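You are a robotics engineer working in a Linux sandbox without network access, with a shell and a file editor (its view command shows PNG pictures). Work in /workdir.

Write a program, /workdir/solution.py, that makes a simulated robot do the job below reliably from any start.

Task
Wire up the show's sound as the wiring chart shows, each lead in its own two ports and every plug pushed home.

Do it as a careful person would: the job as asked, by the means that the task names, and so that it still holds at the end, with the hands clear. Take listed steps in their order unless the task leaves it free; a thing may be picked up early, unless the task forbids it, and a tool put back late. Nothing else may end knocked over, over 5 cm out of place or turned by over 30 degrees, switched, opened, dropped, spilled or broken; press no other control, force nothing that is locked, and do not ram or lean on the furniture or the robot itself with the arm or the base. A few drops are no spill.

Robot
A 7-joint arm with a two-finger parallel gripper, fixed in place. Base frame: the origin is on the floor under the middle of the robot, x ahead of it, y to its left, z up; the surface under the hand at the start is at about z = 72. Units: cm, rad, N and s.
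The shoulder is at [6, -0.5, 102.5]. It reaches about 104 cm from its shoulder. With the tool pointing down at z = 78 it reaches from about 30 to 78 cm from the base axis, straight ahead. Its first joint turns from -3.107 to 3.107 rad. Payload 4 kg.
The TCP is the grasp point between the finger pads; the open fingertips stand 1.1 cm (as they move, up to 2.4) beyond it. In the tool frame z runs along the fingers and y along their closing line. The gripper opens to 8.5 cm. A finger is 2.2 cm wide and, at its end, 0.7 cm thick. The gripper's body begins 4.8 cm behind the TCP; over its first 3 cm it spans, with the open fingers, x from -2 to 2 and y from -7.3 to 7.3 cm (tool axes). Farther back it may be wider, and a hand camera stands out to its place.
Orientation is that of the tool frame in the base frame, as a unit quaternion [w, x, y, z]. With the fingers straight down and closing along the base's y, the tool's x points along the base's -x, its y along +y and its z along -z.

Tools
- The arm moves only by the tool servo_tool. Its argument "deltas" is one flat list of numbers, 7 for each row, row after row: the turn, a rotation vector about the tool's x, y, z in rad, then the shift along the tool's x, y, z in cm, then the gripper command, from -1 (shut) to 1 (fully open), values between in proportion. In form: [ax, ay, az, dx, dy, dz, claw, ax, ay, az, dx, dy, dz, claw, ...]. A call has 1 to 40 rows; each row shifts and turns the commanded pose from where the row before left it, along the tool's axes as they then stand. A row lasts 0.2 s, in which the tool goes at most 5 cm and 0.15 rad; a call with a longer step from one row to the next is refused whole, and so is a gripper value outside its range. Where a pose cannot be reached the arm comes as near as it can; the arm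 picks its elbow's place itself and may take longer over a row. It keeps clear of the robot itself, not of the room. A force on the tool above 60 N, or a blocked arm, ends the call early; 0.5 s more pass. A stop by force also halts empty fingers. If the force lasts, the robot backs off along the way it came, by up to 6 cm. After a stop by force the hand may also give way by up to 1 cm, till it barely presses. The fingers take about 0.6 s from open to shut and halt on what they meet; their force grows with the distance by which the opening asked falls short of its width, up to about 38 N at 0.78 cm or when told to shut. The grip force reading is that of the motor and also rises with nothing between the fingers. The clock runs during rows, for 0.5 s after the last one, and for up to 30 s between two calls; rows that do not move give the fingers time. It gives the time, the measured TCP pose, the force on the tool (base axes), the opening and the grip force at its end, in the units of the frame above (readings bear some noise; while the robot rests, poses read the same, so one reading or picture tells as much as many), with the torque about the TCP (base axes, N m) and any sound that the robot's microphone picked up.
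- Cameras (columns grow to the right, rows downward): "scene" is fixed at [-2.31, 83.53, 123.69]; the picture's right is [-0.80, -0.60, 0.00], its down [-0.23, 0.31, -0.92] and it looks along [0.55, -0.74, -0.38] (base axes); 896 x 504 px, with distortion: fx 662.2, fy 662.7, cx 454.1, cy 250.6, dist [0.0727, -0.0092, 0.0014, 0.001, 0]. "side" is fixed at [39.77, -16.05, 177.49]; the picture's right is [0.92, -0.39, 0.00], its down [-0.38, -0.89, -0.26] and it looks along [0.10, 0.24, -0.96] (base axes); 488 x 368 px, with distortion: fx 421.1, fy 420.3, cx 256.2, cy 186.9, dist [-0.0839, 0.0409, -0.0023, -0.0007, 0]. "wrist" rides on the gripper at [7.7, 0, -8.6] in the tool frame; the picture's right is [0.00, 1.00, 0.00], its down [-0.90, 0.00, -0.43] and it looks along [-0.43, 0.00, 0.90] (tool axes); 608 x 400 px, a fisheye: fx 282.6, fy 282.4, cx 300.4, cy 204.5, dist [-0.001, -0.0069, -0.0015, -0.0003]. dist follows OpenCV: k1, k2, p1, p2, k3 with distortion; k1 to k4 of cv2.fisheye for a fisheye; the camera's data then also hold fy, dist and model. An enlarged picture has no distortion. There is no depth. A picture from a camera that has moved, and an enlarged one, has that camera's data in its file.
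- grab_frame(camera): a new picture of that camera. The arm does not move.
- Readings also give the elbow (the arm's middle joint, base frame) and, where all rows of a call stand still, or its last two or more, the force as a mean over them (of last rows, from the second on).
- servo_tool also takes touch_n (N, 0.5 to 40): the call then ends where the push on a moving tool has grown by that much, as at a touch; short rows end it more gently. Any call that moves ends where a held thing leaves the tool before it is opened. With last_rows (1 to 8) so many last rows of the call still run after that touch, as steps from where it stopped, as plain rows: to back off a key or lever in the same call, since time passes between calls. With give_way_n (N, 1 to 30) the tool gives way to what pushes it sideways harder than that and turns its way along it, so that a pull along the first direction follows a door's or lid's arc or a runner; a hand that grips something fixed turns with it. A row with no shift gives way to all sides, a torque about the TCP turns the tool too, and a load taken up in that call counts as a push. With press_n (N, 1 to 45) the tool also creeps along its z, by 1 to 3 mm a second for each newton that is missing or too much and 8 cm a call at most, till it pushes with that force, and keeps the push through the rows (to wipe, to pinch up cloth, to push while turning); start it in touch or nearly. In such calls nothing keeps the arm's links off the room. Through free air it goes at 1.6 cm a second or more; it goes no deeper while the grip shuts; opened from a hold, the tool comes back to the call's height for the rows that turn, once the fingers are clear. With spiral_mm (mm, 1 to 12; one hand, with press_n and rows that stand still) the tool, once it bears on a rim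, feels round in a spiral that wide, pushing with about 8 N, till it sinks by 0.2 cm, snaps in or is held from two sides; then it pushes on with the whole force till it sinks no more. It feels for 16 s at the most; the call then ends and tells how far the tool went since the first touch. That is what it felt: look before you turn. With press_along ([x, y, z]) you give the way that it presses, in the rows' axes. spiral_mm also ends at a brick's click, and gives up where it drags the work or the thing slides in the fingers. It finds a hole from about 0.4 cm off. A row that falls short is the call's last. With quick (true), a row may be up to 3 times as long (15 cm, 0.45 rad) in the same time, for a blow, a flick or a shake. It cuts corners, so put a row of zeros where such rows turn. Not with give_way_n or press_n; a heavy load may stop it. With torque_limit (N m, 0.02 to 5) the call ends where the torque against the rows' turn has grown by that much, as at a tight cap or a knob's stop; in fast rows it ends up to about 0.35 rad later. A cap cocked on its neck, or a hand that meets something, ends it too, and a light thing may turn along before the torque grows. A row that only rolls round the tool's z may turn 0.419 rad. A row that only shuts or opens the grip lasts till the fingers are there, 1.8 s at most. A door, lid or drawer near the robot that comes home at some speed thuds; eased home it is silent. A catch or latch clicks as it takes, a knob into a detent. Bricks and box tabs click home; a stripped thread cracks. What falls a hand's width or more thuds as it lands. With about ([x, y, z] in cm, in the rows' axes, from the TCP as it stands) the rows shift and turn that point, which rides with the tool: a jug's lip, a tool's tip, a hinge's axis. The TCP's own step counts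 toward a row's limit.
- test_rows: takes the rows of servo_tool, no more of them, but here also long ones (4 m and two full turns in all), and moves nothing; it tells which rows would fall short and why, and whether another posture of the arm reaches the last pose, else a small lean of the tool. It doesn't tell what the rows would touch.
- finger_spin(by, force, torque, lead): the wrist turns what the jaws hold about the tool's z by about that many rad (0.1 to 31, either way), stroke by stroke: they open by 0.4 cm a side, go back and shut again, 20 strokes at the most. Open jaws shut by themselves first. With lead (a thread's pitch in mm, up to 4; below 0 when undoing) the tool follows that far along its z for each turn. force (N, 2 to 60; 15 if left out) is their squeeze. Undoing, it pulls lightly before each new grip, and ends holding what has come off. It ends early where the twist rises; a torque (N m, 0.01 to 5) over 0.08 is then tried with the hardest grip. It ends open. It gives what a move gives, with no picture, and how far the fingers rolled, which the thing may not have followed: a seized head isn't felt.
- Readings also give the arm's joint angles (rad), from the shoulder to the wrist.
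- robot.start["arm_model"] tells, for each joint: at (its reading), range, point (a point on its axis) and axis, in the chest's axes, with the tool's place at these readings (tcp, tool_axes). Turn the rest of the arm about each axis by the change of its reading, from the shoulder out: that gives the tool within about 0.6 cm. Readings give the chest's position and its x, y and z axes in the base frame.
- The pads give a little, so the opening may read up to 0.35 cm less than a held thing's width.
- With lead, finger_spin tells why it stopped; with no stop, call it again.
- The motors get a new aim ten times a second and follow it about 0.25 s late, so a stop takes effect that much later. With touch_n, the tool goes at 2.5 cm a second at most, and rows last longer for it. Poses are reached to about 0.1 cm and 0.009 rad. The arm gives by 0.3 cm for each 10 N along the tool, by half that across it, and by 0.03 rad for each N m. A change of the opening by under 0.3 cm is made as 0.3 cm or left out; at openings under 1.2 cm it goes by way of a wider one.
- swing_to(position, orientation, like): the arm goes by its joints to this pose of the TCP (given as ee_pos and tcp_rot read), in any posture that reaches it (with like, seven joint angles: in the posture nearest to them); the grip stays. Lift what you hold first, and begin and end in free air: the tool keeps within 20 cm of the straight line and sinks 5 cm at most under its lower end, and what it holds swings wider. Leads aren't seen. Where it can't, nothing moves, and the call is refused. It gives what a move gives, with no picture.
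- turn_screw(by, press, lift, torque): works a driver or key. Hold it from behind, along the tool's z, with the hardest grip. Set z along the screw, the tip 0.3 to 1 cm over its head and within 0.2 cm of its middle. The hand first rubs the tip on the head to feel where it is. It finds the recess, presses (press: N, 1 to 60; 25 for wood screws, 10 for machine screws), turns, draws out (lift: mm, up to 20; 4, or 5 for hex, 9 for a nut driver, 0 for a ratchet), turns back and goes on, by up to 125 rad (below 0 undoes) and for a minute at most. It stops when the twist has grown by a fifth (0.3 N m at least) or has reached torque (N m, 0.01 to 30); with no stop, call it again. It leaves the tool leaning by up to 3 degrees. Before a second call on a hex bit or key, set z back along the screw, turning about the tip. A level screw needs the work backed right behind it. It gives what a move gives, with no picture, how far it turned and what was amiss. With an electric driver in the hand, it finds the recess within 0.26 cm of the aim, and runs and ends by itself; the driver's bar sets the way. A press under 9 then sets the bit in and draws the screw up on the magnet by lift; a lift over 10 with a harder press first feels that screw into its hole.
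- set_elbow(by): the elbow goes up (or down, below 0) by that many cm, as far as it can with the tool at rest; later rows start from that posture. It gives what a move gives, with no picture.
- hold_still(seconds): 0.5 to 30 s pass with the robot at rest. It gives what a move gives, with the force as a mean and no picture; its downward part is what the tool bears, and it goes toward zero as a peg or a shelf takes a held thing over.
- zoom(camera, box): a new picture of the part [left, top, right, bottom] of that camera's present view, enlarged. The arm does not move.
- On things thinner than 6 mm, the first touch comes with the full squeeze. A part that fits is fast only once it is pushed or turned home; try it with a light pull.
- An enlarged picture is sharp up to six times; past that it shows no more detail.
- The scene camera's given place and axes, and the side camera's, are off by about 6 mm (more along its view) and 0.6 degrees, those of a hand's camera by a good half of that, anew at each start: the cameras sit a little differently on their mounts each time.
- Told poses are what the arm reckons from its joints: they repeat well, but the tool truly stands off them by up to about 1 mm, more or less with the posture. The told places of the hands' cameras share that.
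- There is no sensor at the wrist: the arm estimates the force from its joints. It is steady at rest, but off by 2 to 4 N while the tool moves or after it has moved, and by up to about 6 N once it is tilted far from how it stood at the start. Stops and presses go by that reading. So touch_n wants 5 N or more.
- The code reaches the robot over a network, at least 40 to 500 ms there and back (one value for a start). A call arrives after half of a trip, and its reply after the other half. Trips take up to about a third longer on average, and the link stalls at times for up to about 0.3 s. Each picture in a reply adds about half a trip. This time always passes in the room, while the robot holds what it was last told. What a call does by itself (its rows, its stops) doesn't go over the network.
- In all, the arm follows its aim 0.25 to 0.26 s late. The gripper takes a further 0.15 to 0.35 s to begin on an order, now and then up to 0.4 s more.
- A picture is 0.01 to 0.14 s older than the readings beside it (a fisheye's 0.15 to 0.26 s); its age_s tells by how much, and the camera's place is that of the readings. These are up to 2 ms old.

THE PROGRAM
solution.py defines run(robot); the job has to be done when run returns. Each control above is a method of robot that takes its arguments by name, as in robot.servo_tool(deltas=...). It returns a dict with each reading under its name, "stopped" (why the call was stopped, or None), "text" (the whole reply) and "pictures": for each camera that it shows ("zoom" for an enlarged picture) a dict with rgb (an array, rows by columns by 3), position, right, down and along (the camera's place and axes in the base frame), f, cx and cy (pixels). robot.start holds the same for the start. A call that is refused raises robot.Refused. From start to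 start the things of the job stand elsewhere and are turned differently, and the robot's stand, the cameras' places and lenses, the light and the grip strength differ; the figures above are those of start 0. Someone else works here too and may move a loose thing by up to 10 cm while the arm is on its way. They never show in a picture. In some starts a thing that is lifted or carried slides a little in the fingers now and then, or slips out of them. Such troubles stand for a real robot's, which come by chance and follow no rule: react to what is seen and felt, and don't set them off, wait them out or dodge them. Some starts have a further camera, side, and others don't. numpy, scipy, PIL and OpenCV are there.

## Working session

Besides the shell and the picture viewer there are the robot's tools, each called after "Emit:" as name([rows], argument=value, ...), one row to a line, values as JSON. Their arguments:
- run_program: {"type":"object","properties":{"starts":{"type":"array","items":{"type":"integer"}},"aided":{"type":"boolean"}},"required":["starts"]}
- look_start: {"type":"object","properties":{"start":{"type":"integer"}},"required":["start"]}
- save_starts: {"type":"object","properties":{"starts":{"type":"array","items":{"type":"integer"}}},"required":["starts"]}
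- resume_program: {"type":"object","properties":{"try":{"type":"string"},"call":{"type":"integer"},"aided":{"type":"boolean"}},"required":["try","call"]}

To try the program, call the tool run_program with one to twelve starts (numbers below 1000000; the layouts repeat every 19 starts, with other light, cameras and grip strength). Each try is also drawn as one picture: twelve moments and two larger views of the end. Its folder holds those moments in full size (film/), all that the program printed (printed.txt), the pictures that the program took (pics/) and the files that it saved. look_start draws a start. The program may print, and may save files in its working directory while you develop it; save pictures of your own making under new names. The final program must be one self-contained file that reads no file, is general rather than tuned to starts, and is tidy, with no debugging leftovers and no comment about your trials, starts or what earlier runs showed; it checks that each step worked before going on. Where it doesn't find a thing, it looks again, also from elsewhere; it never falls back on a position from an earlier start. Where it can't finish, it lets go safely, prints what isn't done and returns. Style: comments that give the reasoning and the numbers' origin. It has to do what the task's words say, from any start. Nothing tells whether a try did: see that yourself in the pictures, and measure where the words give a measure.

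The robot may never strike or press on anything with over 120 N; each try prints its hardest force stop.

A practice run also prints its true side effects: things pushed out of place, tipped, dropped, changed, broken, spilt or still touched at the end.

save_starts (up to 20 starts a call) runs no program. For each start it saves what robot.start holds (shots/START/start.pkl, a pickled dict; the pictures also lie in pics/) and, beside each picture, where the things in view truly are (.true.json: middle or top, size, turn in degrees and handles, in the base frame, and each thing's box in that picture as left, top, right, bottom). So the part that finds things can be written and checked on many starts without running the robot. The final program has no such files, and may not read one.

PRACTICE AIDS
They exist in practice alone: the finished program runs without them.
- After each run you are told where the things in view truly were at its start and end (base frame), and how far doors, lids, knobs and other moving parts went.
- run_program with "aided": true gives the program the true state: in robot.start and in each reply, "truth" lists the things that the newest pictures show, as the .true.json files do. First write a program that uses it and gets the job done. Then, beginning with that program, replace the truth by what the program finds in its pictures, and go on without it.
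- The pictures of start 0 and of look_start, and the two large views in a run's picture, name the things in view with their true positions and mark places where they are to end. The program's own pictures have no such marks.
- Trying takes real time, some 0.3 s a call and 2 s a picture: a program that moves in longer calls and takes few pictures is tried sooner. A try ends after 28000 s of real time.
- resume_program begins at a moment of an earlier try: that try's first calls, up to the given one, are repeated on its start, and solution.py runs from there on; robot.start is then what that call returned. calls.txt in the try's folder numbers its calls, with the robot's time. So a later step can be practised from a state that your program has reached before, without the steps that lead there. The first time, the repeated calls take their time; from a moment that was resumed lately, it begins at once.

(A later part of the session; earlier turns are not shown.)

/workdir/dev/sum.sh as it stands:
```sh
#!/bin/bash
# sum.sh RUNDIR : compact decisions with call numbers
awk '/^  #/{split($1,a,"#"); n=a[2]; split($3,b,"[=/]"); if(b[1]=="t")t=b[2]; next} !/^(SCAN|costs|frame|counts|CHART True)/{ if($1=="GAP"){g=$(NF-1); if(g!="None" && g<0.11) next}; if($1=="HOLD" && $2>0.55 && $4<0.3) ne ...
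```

```bash
cd /workdir && ls dev dev/src runs | head -150 && cat dev/build.sh && wc -l dev/src/*.py
```

```text
dev:
base.py
build.sh
ch1.py
closes.py
debug.py
fit1.py
fit2.py
fit3.py
fit4.py
fit5.py
hands.pkl
handview.py
lay.py
lg.py
m1.png
m2.png
m3.png
mkhands.py
mont.py
off1.py
off2.py
off3.py
off4.py
off5.py
off6.py
off7.py
pick.py
pr.sh
rect.py
resume.sh
rings.py
rough.pkl
rough.py
sc1.py
seat1.py
show.py
show.sh
sol.py
src
src_v1
src_v2
src_v3
src_v4
src_v5
src_v6
strip.py
strips.py
sum.sh
t0.py
t1.py
t2.py
t3.py
t4.py
t5.py
t6.py
t7.py
t8.py
zs.py

dev/src:
a_core.py
b_survey.py
c_chart.py
d_leads.py
e_plan.py
f_measure.py
g_work.py

runs:
002_start1
003_start0
004_start0
005_start0
006_start0
007_start0
008_start0
009_start0
010_start0
011_start0
012_start0
012_start1
012_start10
012_start11
012_start2
012_start3
012_start4
012_start5
012_start6
012_start7
012_start8
012_start9
013_start0
013_start1
013_start2
013_start3
013_start4
013_start5
014_start0
014_start1
014_start11
014_start2
014_start3
014_start9
015_start104
015_start28
015_start47
015_start66
015_start85
015_start9
016_start0
016_start1
016_start11
016_start2
016_start3
016_start9
017_start28
017_start47
017_start66
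017_start9
018_start10
018_start12
018_start13
018_start4
018_start5
018_start6
018_start7
018_start8
019_start4
020_start10
021_start14
021_start15
021_start16
021_start17
021_start18
021_start19
021_start21
021_start30
022_start10
022_start18
022_start21
022_start30
022_start5
022_start6
023_start20
023_start22
023_start23
023_start25
023_start26
023_start29
#!/bin/bash
# build.sh [test-file]  -> solution.py with harness ; build.sh final -> clean
cd /workdir
if [ "$1" = final ]; then cat dev/src/*.py | grep -vE '^\s*(say|note)\(|global FIT' > solution.py; else cat dev/src/*.py $@ dev/debug.py > solution.py; fi
cat dev/src/*.py > dev/sol.py
python3 -m py_compile solution.py && wc -l solution.py
  369 dev/src/a_core.py
  239 dev/src/b_survey.py
  122 dev/src/c_chart.py
  200 dev/src/d_leads.py
  368 dev/src/e_plan.py
   80 dev/src/f_measure.py
  463 dev/src/g_work.py
 1841 total
```

```bash
cd /workdir && for k in 58 64 48 52 53 44 56 41; do echo == $k; dev/sum.sh runs/031_start$k | grep -E "TROUBLE|HAUL|SLACK|PUTBACK"; done
```

```text
== 58
== 64
#383 t558 TROUBLE seen from close by, the plug can't be taken
#407 t595 TROUBLE seen from close by, the plug can't be taken
#532 t797 TROUBLE a finger came down on something
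== 48
== 52
#314 t430 TROUBLE no orange plug is seen
#351 t504 TROUBLE it found no way there; nothing moved
#370 t528 TROUBLE seen from close by, the plug can't be taken
#377 t550 TROUBLE it found no way there; nothing moved
#440 t643 TROUBLE no white plug is seen
#459 t669 TROUBLE it found no way there; nothing moved
#508 t740 TROUBLE a finger came down on something
#516 t760 TROUBLE it found no way there; nothing moved
== 53
#141 t207 TROUBLE no orange plug is seen
== 44
#203 t318 TROUBLE no orange plug is seen
#253 t416 TROUBLE a finger came down on something
#281 t458 TROUBLE the arm was stopped over the table
== 56
#347 t602 TROUBLE no hold on the red lead is found
#363 t627 TROUBLE no hold on the red lead is found
#378 t650 TROUBLE no hold on the red lead is found
#395 t677 TROUBLE no hold on the red lead is found
#412 t704 TROUBLE seen from close by, the plug can't be pinched
#428 t732 TROUBLE no hold on the red lead is found
== 41
#462 t822 PUTBACK
#464 t826 TROUBLE the fingers are 0.0 cm apart, not 1.2
```

```bash
cd /workdir && cat dev/src/a_core.py dev/src/b_survey.py
```

```text
"""Patch the six leads between the sound boxes as the wiring chart shows.

The hand camera finds the row of ports and, from the same pictures, its own true place on
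the hand.  Each plug is then looked for on the table, taken by its barrel, measured in the
fingers, felt into its port and pushed until it is home.  A plug that can't be taken where
it lies is first moved into the open.  At the end every port is looked at again.

Lengths are in cm, angles in rad.  Once the ports are found, all places are in the "desk
frame": the box fronts are the plane x = 0, x points into them, y runs to the left along
them and z = 0 is the table top.  A pose of the hand is (x, y, z, yaw, tilt, roll): the
middle of the shut fingertips, the heading of the hand's camera side, how far the fingers
point ahead of straight down, and the roll about the heading.
"""
import contextlib
import itertools

import cv2
import numpy as np
from PIL import Image, ImageDraw, ImageFont
from scipy import ndimage, optimize
from scipy.spatial.transform import Rotation

rad = np.radians

TABLE_Z = 72.0      # the task's figure for the table top, base frame
TIP = 2.4           # the task's figure: shut fingertips beyond the TCP
FULL_OPEN = 8.5
STILL = 3           # rows of rest (0.2 s each) that let the arm settle for a picture

# The equipment, as measured in enlarged pictures.  The ports' places along the row only
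# tell which ring is which; each port is measured anew.
PORT_PATTERN = {
    "HOST OUT": 36.0, "GUEST OUT": 28.0, "STOVE OUT": 20.0,
    "MIXER IN 1": 11.8, "MIXER IN 2": 7.4, "MIXER IN 3": 3.0,
    "MIXER A": -3.0, "MIXER B": -7.4, "MIXER MON": -11.8,
    "RECORDER A": -20.3, "RECORDER B": -25.1, "SPEAKER IN": -35.7,
}
PORT_Z = 4.0        # ports above the table
RING_R = 0.87       # the grey ring round each port

# The two sizes of plug: the barrel's radius, and the pin's radius and length.  The mini
# plugs belong in the six ports on the left, whose holes are the narrow ones.  Behind each
# barrel a black sleeve leads to the cord.
MINI, JACK = (0.6, 0.175, 1.4), (0.7, 0.32, 3.0)
BARREL, SLEEVE, CORD_R = 2.8, 1.0, 0.225
CORD_LENGTH = 48.0
STRIP = 28.0        # depth of the table before the boxes


class Trouble(Exception):
    """A step did not work; the text says what was seen or felt."""


# ---------------------------------------------------------------------------- geometry

def wrap(angle):
    return (angle + np.pi) % (2 * np.pi) - np.pi


def unit(v):
    return v / np.linalg.norm(v, axis=-1, keepdims=True)


def heading(yaw):
    return np.stack([np.cos(yaw), np.sin(yaw), np.zeros_like(yaw)], -1)


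def flat(places, z=0.0):
    """Points at height z from places on the table that are given as x + iy."""
    return np.stack([places.real, places.imag, np.full(places.shape, z)], -1)


def tool_axes(pose):
    """The tool's x, y, z as columns, for one pose or an array of them."""
    angles = np.asarray(pose, float)[..., [3, 5, 4]] * [1, 1, -1]
    return Rotation.from_euler("ZXY", angles).as_matrix() * [1, -1, -1]


def pose_from(tip, axes, near_yaw):
    yaw, roll, pitch = Rotation.from_matrix(axes * [1, -1, -1]).as_euler("ZXY")
    return np.r_[tip, near_yaw + wrap(yaw - near_yaw), -pitch, roll]


def shifted(pose, shift):
    return np.r_[pose[:3] + shift, pose[3:]]


def grid(*values):
    """Every combination of the values, one to a row."""
    return np.array(list(itertools.product(*values)), float)


class Frame:
    """A level frame, given by its origin and its yaw in the base frame."""

    def __init__(self, x=0.0, y=0.0, yaw=0.0):
        self.origin = np.array([x, y, TABLE_Z])
        self.yaw = yaw
        self.axes = Rotation.from_euler("z", yaw).as_matrix()

    def from_base(self, points):
        return (np.asarray(points) - self.origin) @ self.axes

    def to_base(self, points):
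        return np.asarray(points) @ self.axes.T + self.origin


class View:
    """A picture with its camera placed in a frame.

    mount corrects the told place: a rotation vector and a shift, in the camera's own axes.
    """

    def __init__(self, picture, frame, mount=np.zeros(6)):
        self.picture = picture
        self.rgb = picture["rgb"]
        told = np.column_stack([picture[k] for k in ("right", "down", "along")])
        self.position = frame.from_base(picture["position"] + told @ mount[3:])
        self.axes = frame.axes.T @ told @ Rotation.from_rotvec(mount[:3]).as_matrix()
        self.f = np.array([picture["f"], picture.get("fy", picture["f"])])
        self.centre = np.array([picture["cx"], picture["cy"]])

    def project(self, points):
        return self.pixels((points - self.position) @ self.axes)

    def pixels(self, local):
        """Pixels of points that are given in the camera's own axes."""
        xy, depth = local[..., :2], local[..., 2:]
        model, k = self.picture.get("model"), self.picture.get("dist")
        if model == "fisheye":
            r = np.linalg.norm(xy, axis=-1, keepdims=True) + 1e-9
            t = np.arctan2(r, depth)
            xy = xy / r * t * np.polyval(np.r_[k[::-1], 1], t * t)
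        else:
            xy = xy / np.maximum(depth, 1e-3)
            if model == "radial":       # the tangential terms are under a pixel
                r2 = np.minimum((xy * xy).sum(-1, keepdims=True), 2.0)
                xy = xy * np.polyval([k[4], k[1], k[0], 1], r2)
        return xy * self.f + self.centre

    def rays(self, pixels):
        """Unit rays through pixels of an enlarged (so undistorted) picture."""
        xy = (np.asarray(pixels) - self.centre) / self.f
        return unit(xy @ self.axes[:, :2].T + self.axes[:, 2])

    def on_plane(self, pixels, axis, level):
        """Where those rays meet the plane on which that coordinate has that level."""
        rays = self.rays(pixels)
        return self.position + rays * ((level - self.position[axis]) / rays[..., axis, None])

    def sample(self, points):
        """The colours at a 2-D array of points, and which of them lie in the picture."""
        px = self.project(points).astype(np.float32)
        seen = ((px > 0) & (px < np.array(self.rgb.shape[1::-1]) - 1)).all(-1)
        seen &= unit(points - self.position) @ self.axes[:, 2] > 0.5
        colours = cv2.remap(self.rgb, px[..., 0], px[..., 1], cv2.INTER_LINEAR,
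                            borderMode=cv2.BORDER_REPLICATE)
        return colours.astype(np.float32), seen


# ------------------------------------------------------------------------------ the arm

class Arm:
    """The robot's controls, with poses in a frame of our choice."""

    def __init__(self, robot):
        self.robot = robot
        self.reply = start = robot.start
        self.frame = Frame()
        self.mount = np.zeros(6)
        self.opening = FULL_OPEN
        model = start["arm_model"]
        joints = np.array(model["point"]) @ np.array(start["chest axes"]) + start["chest position"]
        self.shoulder = joints[1]
        self.upper_arm = np.linalg.norm(joints[3] - joints[1])
        self.forearm = np.linalg.norm(joints[5] - joints[3])
        self.wrist_to_tip = np.linalg.norm(joints[5] - start["ee_pos"]) + TIP
        # With the elbow up, the yaw is the sum of the first and the last joint.  Counting
        # it on from there, without wrapping, keeps every turn inside that joint's range.
        self.aim = np.zeros(6)
        self.aim[3] = self.azimuth(self.frame.from_base(start["ee_pos"])) + start["joint angles"][6]
        self.aim = self.measured()
        self.lens = View(start["pictures"]["wrist"], self.frame)
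        axes = tool_axes(self.aim)
        self.told_camera = ((self.lens.position - self.aim[:3]) @ axes, axes.T @ self.lens.axes)

    def measured(self):
        w, x, y, z = self.reply["tcp_rot"]
        axes = self.frame.axes.T @ Rotation.from_quat([x, y, z, w]).as_matrix()
        tip = self.frame.from_base(self.reply["ee_pos"]) + TIP * axes[:, 2]
        return pose_from(tip, axes, self.aim[3])

    def force(self):
        return np.array(self.reply.get("mean force", self.reply["wrist_force"])) @ self.frame.axes

    def use_frame(self, frame):
        self.aim[:3] = frame.from_base(self.frame.to_base(self.aim[:3]))
        self.aim[3] += self.frame.yaw - frame.yaw
        self.frame = frame

    def camera_in_tool(self):
        """The hand camera's place (from the fingertips) and axes, in the tool's axes."""
        place, axes = self.told_camera
        turn = Rotation.from_rotvec(self.mount[:3]).as_matrix()
        return place + axes @ self.mount[3:], axes @ turn

    # Reach.

    def azimuth(self, points):
        """The heading from the shoulder to the points; it doesn't jump anywhere in front."""
        d = self.frame.to_base(points) - self.shoulder
        return np.arctan2(d[..., 1], d[..., 0]) - self.frame.yaw

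    def unwound(self, poses):
        """The same poses, with yaws that put the last joint inside its range."""
        poses = np.array(poses, float)
        azimuth = self.azimuth(poses[..., :3] - self.wrist_to_tip * tool_axes(poses)[..., 2])
        poses[..., 3] = azimuth + wrap(poses[..., 3] - azimuth)
        return poses

    def strain(self, poses):
        """How hard poses are on the arm, elbow up: 0 is easy, from 1 on they are shunned.

        Joint 4 lets the wrist be 24.4 to 73.5 cm from the shoulder, joint 6 bends 2.04 rad
        and joint 7 turns 3.05 rad.  Near those ends the arm swings its elbow far out.
        """
        axes = tool_axes(poses)
        wrist = poses[..., :3] - self.wrist_to_tip * axes[..., 2]
        line = wrist - self.frame.from_base(self.shoulder)
        span = np.linalg.norm(line, axis=-1)
        corner = (self.forearm ** 2 + span ** 2 - self.upper_arm ** 2) / (2 * self.forearm * span)
        slope = np.arcsin(line[..., 2] / span) - np.arccos(np.clip(corner, -1, 1))
        azimuth = self.azimuth(wrist)
        forearm = heading(azimuth) * np.cos(slope)[..., None]
        forearm[..., 2] = np.sin(slope)
        bend = np.arccos(np.clip((forearm * axes[..., 2]).sum(-1), -1, 1))
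        twist = np.abs(wrap(poses[..., 3] - azimuth))
        over_base = np.linalg.norm(line[..., :2], axis=-1)
        return np.max([(32 - span) / 6.5, (span - 66) / 6, (bend - 1.6) / 0.3, (twist - 2.0) / 0.95,
                       (22 - over_base) / 10, np.zeros_like(span)], axis=0)

    # Moving.

    def call(self, name, **arguments):
        self.reply = getattr(self.robot, name)(**arguments)
        return self.reply

    def rows(self, poses, step, turn=0.14):
        """Rows from the present aim through the poses, each with the pose it ends at."""
        rows, last = [], self.aim
        for goal in poses:
            start, change = last, goal - last
            angle = np.linalg.norm(change[3:])
            plain_roll = not np.any(np.abs(np.r_[start[4:], goal[4:], change[:3]]) > 1e-6)
            count = max((np.linalg.norm(change[:3]) + TIP * np.linalg.norm(change[4:])) / step,
                        angle * (1 + abs(np.sin(goal[5]))) ** 0.5 / (0.4 if plain_roll else turn))
            for share in np.linspace(0, 1, int(count) + 2)[1:]:
                pose = start + share * change
                a, b = tool_axes(last), tool_axes(pose)
                shift = (pose[:3] - TIP * b[:, 2] - last[:3] + TIP * a[:, 2]) @ a
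                rows.append((np.r_[Rotation.from_matrix(a.T @ b).as_rotvec(), shift], pose))
                last = pose
        return rows

    def deltas(self, steps):
        claw = 2 * self.opening / FULL_OPEN - 1
        return [float(v) for step in steps for v in (*step, claw)]

    def can(self, *poses):
        """Whether the arm, from its present posture, can follow this way."""
        for step, turn in ((4.0, 0.14), (8.0, 0.3), (20.0, 0.7)):
            rows = self.rows(poses, step, turn)
            if len(rows) <= 40:
                break
        try:
            reply = self.robot.test_rows(deltas=self.deltas(r for r, _ in rows))
        except self.robot.Refused:
            return False
        return "fall short" not in reply["text"]

    def move(self, *poses, step=4.0, rest=0, **options):
        """Go through the poses, step cm to a row, then stand for rest rows.

        Gives False if the arm was stopped or fell short.
        """
        rows = self.rows(poses, step) + [(np.zeros(6), poses[-1])] * rest
        for i in range(0, len(rows), 40):
            part = rows[i:i + 40]
            reply = self.call("servo_tool", deltas=self.deltas(r for r, _ in part), **options)
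            self.aim = part[-1][1]
            if reply["stopped"] or "out of reach" in reply["text"]:
                self.aim = self.measured()
                return False
        return True

    def arrive(self, *poses, **options):
        """Move, and come to rest exactly at the last pose, which has to be in free air.

        Rows count from the robot's own aim, and that shifts when the hand bears on
        something.  A miss beyond the task's 0.1 cm and 0.009 rad is such a shift.
        """
        if not self.move(*poses, rest=STILL, **options):
            return False
        miss = np.abs(self.measured() - self.aim)
        if miss[:3].max() < 0.12 and miss[3:].max() < 0.011:
            return True
        self.aim = self.measured()
        return self.move(poses[-1], rest=STILL)

    def grip(self, opening):
        """Drive the fingers to this opening; gives the opening that they reached."""
        self.opening = opening
        return self.call("servo_tool", deltas=self.deltas([np.zeros(6)]))["opening"]

    def swing(self, pose):
        """Go to the pose by the joints, into the plain posture with the elbow up.

        Close to the robot the wrist may have turned over.  Turning it back takes the hand
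        round a cone as wide as the wrist is bent, and a wide one is refused.  It is then done
        high above the chart, with the fingers along the forearm.
        """
        try:
            self.swing_direct(pose)
        except self.robot.Refused:
            azimuth = self.azimuth(pose[:3])
            tip = self.frame.from_base(self.shoulder) + 43 * heading(azimuth)
            straight = np.r_[tip[:2], 42, azimuth, rad(58), 0]
            if self.can(straight):
                self.move(straight)
            self.swing_direct(straight)
            self.swing_direct(pose)

    def swing_direct(self, pose):
        pose = self.unwound(pose)
        axes = self.frame.axes @ tool_axes(pose)
        azimuth = self.azimuth(pose[:3])
        like = [azimuth + self.frame.yaw, 0.4, 0.0, 1.7, 0.0, 1.0, pose[3] - azimuth]
        self.call("swing_to", position=(self.frame.to_base(pose[:3]) - TIP * axes[:, 2]).tolist(),
                  orientation=np.roll(Rotation.from_matrix(axes).as_quat(), 1).tolist(),
                  like=[float(q) for q in like])
        self.aim = pose
        self.aim = self.measured()

    def is_plain(self):
        """Whether the elbow is about up and the wrist not turned over, as strain assumes."""
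        q = self.reply["joint angles"]
        return q[1] > -0.45 and abs(q[2]) < 0.7 and abs(q[4]) < 1.3

    # Looking.

    def pixels_from(self, poses, points):
        """Where the points would lie in the hand camera's picture: poses by points by 2."""
        place, camera_axes = self.camera_in_tool()
        local = (points - poses[:, None, :3]) @ tool_axes(poses)
        return self.lens.pixels((local - place) @ camera_axes)

    def look(self, points):
        """An enlarged picture from the hand camera, just wide enough for the points.

        The picture is a quarter of a second old, so the move before it has to end with
        STILL rows of rest.
        """
        px = self.pixels_from(self.measured()[None], np.asarray(points, float))[0]
        size = np.array(self.lens.rgb.shape[1::-1])
        low = np.clip(px.min(0), 1, size - 42)
        high = np.clip(px.max(0), low + 40, size - 1)
        picture = self.robot.zoom(camera="wrist", box=np.r_[low, high].tolist())["pictures"]["zoom"]
        return View(picture, self.frame, self.mount)


# -------------------------------------------------------------------- finding the ports

def guess_rows(views):
    """Rough frames for the row of boxes from wide pictures, the likeliest first.

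    Seen from above, the row is a dark bar, 78 cm long, beside a brighter strip of table
    with thin coloured lines on it.
    """
    ticks = np.arange(-100, 100, 0.5)
    x, y = np.meshgrid(ticks + 20, ticks, indexing="ij")
    shades, coloured = [], []
    for view in views:
        rgb, seen = view.sample(np.dstack([x, y, np.full_like(x, PORT_Z)]))
        shades.append((np.log(rgb.mean(2) + 8) * seen, seen))
        rgb, seen = view.sample(np.dstack([x, y, np.full_like(x, 0.3)]))
        tint = (rgb + 10) / (rgb + 10).mean(2, keepdims=True)
        around = cv2.medianBlur(np.clip(tint * 80, 0, 255).astype(np.uint8), 11) / 80
        thin = (np.linalg.norm(tint - around, axis=2) > 0.25) & seen
        coloured.append(cv2.dilate(thin.astype(np.uint8), np.ones((3, 3))))
    leads = np.sum(coloured, 0) >= 2        # on the table top, two views agree

    def strip(image, depth, length, ahead):
        return np.roll(cv2.blur(image, (2 * length, 2 * depth)), -2 * ahead, 0)

    guesses = []
    for yaw in rad(np.arange(-180, 180, 3)):
        turn = cv2.getRotationMatrix2D((200, 200), -np.degrees(yaw), 1)

        def turned(image):
            return cv2.warpAffine(image.astype(np.float32), turn, (400, 400))

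        contrast = 0
        for shade, seen in shades:
            shade, seen = turned(shade), turned(seen)
            bar, table = strip(seen, 6, 78, 3), strip(seen, 10, 78, -9)
            step = strip(shade, 10, 78, -9) / (table + 1e-3) - strip(shade, 6, 78, 3) / (bar + 1e-3)
            contrast = contrast + np.minimum(bar, table) * np.clip(step, -1, 0.9)
        score = np.maximum(contrast, 0) * np.maximum(strip(turned(leads), 24, 76, -13), 0)
        i, j = np.unravel_index(score.argmax(), score.shape)
        column, row = cv2.invertAffineTransform(turn) @ [j, i, 1]
        # The boxes' shadow makes the bar begin about 3 cm early.
        front = np.array([row / 2 - 80, column / 2 - 100, 0]) + 3 * heading(yaw)
        guesses.append((score[i, j], Frame(front[0], front[1], yaw)))
    frames = []
    for _, frame in sorted(guesses, key=lambda guess: -guess[0]):
        faces_robot = frame.from_base(np.zeros(3))[0] < -30
        if faces_robot and all(abs(wrap(frame.yaw - other.yaw)) > 0.35 for other in frames):
            frames.append(frame)
    return frames[:4]


def ellipse_points(ellipse, scale):
    """48 points round an OpenCV ellipse that is enlarged by scale (one value or 48)."""
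    centre, (a, b), angle = ellipse
    t = np.linspace(0, 2 * np.pi, 48, endpoint=False)
    z = (a * np.cos(t) + 1j * b * np.sin(t)) / 2 * scale * np.exp(1j * rad(angle))
    return np.stack([z.real, z.imag], -1) + centre


def find_rings(view):
    """Outlines (48 pixels each) of evenly bright rings with a dark middle on a dark ground."""
    grey = cv2.GaussianBlur(view.rgb.min(2).astype(np.float32), (0, 0), 0.8)

    def shades(ellipse, scales):
        px = np.stack([ellipse_points(ellipse, s) for s in scales])
        return ndimage.map_coordinates(grey, [px[..., 1], px[..., 0]], order=1, mode="nearest")

    rings = []
    for level in 16 * 1.17 ** np.arange(16):    # the light varies, so try many levels
        contours, _ = cv2.findContours((grey > level).astype(np.uint8), cv2.RETR_LIST,
                                       cv2.CHAIN_APPROX_NONE)
        for contour in contours:
            if not 30 < len(contour) < 900:
                continue
            ellipse = cv2.fitEllipse(contour)
            centre, (a, b), _ = ellipse
            if not (a > 6 and b < 5 * a and abs(cv2.contourArea(contour) / (np.pi * a * b / 4) - 1) < 0.04):
                continue
            if any(np.linalg.norm(ring.mean(0) - centre) < b / 2 for ring in rings):
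                continue
            band = shades(ellipse, (0.68, 0.8))
            bright, ground = np.median(band), np.median(shades(ellipse, [1.25]))
            if (bright < 1.3 * ground or shades(ellipse, [0.08]).mean() > 0.75 * bright
                    or band.std() > 0.25 * (bright - ground)):
                continue
            # The outline is where the shade falls most steeply on the way out.
            scales = np.linspace(0.7, 1.3, 25)
            fall = np.maximum(-np.diff(shades(ellipse, scales), axis=0), 0) ** 2
            edge = ((scales[1:] + scales[:-1]) / 2) @ fall / (fall.sum(0) + 1e-9)
            rings.append(ellipse_points(cv2.fitEllipse(ellipse_points(ellipse, edge).astype(np.float32)), 1))
    return rings


class Survey:
    """Gathers the rings seen from several places and works out the ports from them."""

    def __init__(self, arm):
        self.arm = arm
        self.sightings = []     # (picture, pixel of a ring's middle)
        self.pattern = np.array(list(PORT_PATTERN.values()))

    def add(self, view):
        for ring in find_rings(view):
            # A port's ring has the right size if it is taken to be at the ports' height;
            # the letters O on the boxes are smaller.
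            middle = view.on_plane(ring.mean(0), 2, PORT_Z)
            rays = view.rays(ring)
            radius = np.linalg.norm(rays - rays.mean(0), axis=1).max() * np.linalg.norm(middle - view.position)
            if abs(radius / RING_R - 1) < 0.15:
                self.sightings.append((view.picture, ring.mean(0)))

    def places(self):
        frame, mount = self.arm.frame, self.arm.mount
        return np.array([View(picture, frame, mount).on_plane(px, 2, PORT_Z)
                         for picture, px in self.sightings]).reshape(-1, 3)

    def match(self):
        """Lay the pattern of ports on the rings, and move the arm's frame onto it."""
        places = self.places() @ [1, 1j, 0]
        best = (0, None)
        for a, b in itertools.combinations(places, 2):
            for p, q in itertools.combinations(self.pattern, 2):
                if p - q < 8 or abs(abs(a - b) - (p - q)) > 0.8:
                    continue
                left, right = (a, b) if a.imag > b.imag else (b, a)
                along = (left - right) / abs(a - b)
                miss = np.abs(places[:, None] - (left + (self.pattern - p) * along))
                score = np.maximum(1 - (miss.min(0) / 1.5) ** 2, 0).sum()
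                if score > best[0]:
                    best = (score, miss)
        if best[0] < 4.5:       # three evenly spaced ports occur twice in the row
            return False
        near = best[1].min(1) < 1.5
        along, origin = np.polyfit(self.pattern[best[1].argmin(1)[near]], places[near], 1)
        x, y, _ = self.arm.frame.to_base([origin.real, origin.imag, 0])
        self.arm.use_frame(Frame(x, y, self.arm.frame.yaw + np.angle(along / 1j)))
        return True

    def named(self):
        """The sightings that lie on a port, with that port's number."""
        miss = np.abs((self.places() @ [1, 1j, 0])[:, None] - 1j * self.pattern)
        return [(*seen, m.argmin()) for seen, m in zip(self.sightings, miss) if m.min() < 1.5]

    def adjust(self):
        """Fit the camera's mount, the row and each port to all sightings together."""
        arm, named = self.arm, self.named()
        views = [View(picture, arm.frame) for picture, _, _ in named]
        axes = np.array([view.axes for view in views])
        places = np.array([view.position for view in views])
        rays = np.array([view.rays(px) @ view.axes for view, (_, px, _) in zip(views, named)])
        number = [n for _, _, n in named]

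        def ports(v):
            return np.column_stack([v[6] + v[7] * v[9:], v[9:], np.full(12, v[8])])

        def misses(v):
            true_rays = np.einsum("nij,nj->ni", axes, Rotation.from_rotvec(v[:3]).apply(rays))
            return np.cross(true_rays, ports(v)[number] - places - axes @ v[3:6])

        def residuals(v):
            # Each term is divided by its spread: 1 mm for the arm, and the task's
            # 0.35 degrees and 3.5 mm for the mount.
            return np.r_[misses(v).ravel() / 0.1, v[:3] / rad(0.35), v[3:6] / 0.35,
                         (v[8] - PORT_Z) / 0.05, (v[9:] - self.pattern) / 1.0]

        fit = optimize.least_squares(residuals, np.r_[np.zeros(8), PORT_Z, self.pattern],
                                     loss="soft_l1", f_scale=1.5).x
        found = arm.frame.to_base(ports(fit))
        x, y, _ = arm.frame.to_base([fit[6], 0, 0])
        arm.mount = fit[:6]
        arm.use_frame(Frame(x, y, arm.frame.yaw - np.arctan(fit[7])))
        return dict(zip(PORT_PATTERN, arm.frame.from_base(found)))


def viewing_pose(arm, points, eye, yaw=0.0, tilt=rad(10)):
    """A pose that puts the hand camera near eye and shows the points, clear of the fingers.

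    yaw and tilt are wishes.
    """
    wishes = grid((0, -4, 4, 8), (0, -6, 6, -14, 14), (0, 3, 7), rad(np.arange(-165, 166, 15)),
                  rad([-15, 0, 10, 20]), rad([-30, -15, 0, 15, 30]))
    poses = wishes + np.r_[eye, yaw, 0, 0]
    poses[:, :3] -= tool_axes(poses) @ arm.camera_in_tool()[0]
    px = arm.pixels_from(poses, np.asarray(points, float))
    # The fingers begin at row 232 of the picture; its corners are dark.
    outside = np.maximum(np.abs(px - [304, 118]) - [220, 112], 0).sum(-1).max(-1)
    strain = arm.strain(poses)
    cost = (outside / 10 + np.linalg.norm(wishes[:, :3], axis=1) / 6 + 4 * strain + 100 * (strain > 0.8)
            + np.abs(wishes[:, 3]) + 2 * np.abs(poses[:, 4] - tilt) + 2 * np.abs(poses[:, 5]))
    return arm.unwound(poses[cost.argmin()])


def go_high(arm, pose):
    """Go to a pose well above the boxes, and arrive with the elbow up."""
    if not (arm.can(pose) and arm.move(pose, rest=STILL) and arm.is_plain()):
        arm.swing(pose)
        arm.move(pose, rest=STILL)


def front_patch(y, half_width):
    """The corners of a piece of the box fronts, from the table to above the ports."""
    return grid([0], (y - half_width, y + half_width), (0, 8))


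def find_ports(arm):
    """Find the row of boxes, set the arm's frame on it and give each port's place."""
    views = [View(arm.robot.start["pictures"][name], arm.frame) for name in ("scene", "wrist")]
    # Should no guess be right, look all round at the arm's middle reach.
    all_round = [Frame(*(55 * heading(yaw))[:2], yaw) for yaw in rad([0, -45, 45, -90, 90])]
    for frame in guess_rows(views) + all_round:
        arm.use_frame(frame)
        survey = Survey(arm)
        for y in (0, -12, 12):
            # High enough to clear the chart, whose top is 32 cm over the table.
            patch = grid((-6, 6), (y - 16, y + 16), [PORT_Z])
            go_high(arm, viewing_pose(arm, patch, (-24, y, 40), arm.azimuth(np.array([-24, y, 0])) + 1.5))
            survey.add(arm.look(patch))
            if survey.match():
                break
        else:
            continue
        break
    else:
        raise Trouble("the row of ports was not found")

    # Three passes with the hand turned and tilted differently part the mount's errors
    # from the ports' places.  The eye sees the fronts at about 45 degrees.
    stations = [25, 0, -25]
    for twist, tilt in ((rad(100), 0), (0, rad(20)), (rad(-100), 0)):
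        for y in stations:
            patch, eye = front_patch(y, 14), np.array([-20, 0.9 * y, 32])
            go_high(arm, viewing_pose(arm, patch, eye, arm.azimuth(eye) + twist, tilt))
            survey.add(arm.look(patch))
        stations.reverse()
    survey.match()
    survey.adjust()     # with the mount known, more rings are put to their ports
    return survey.adjust()
```

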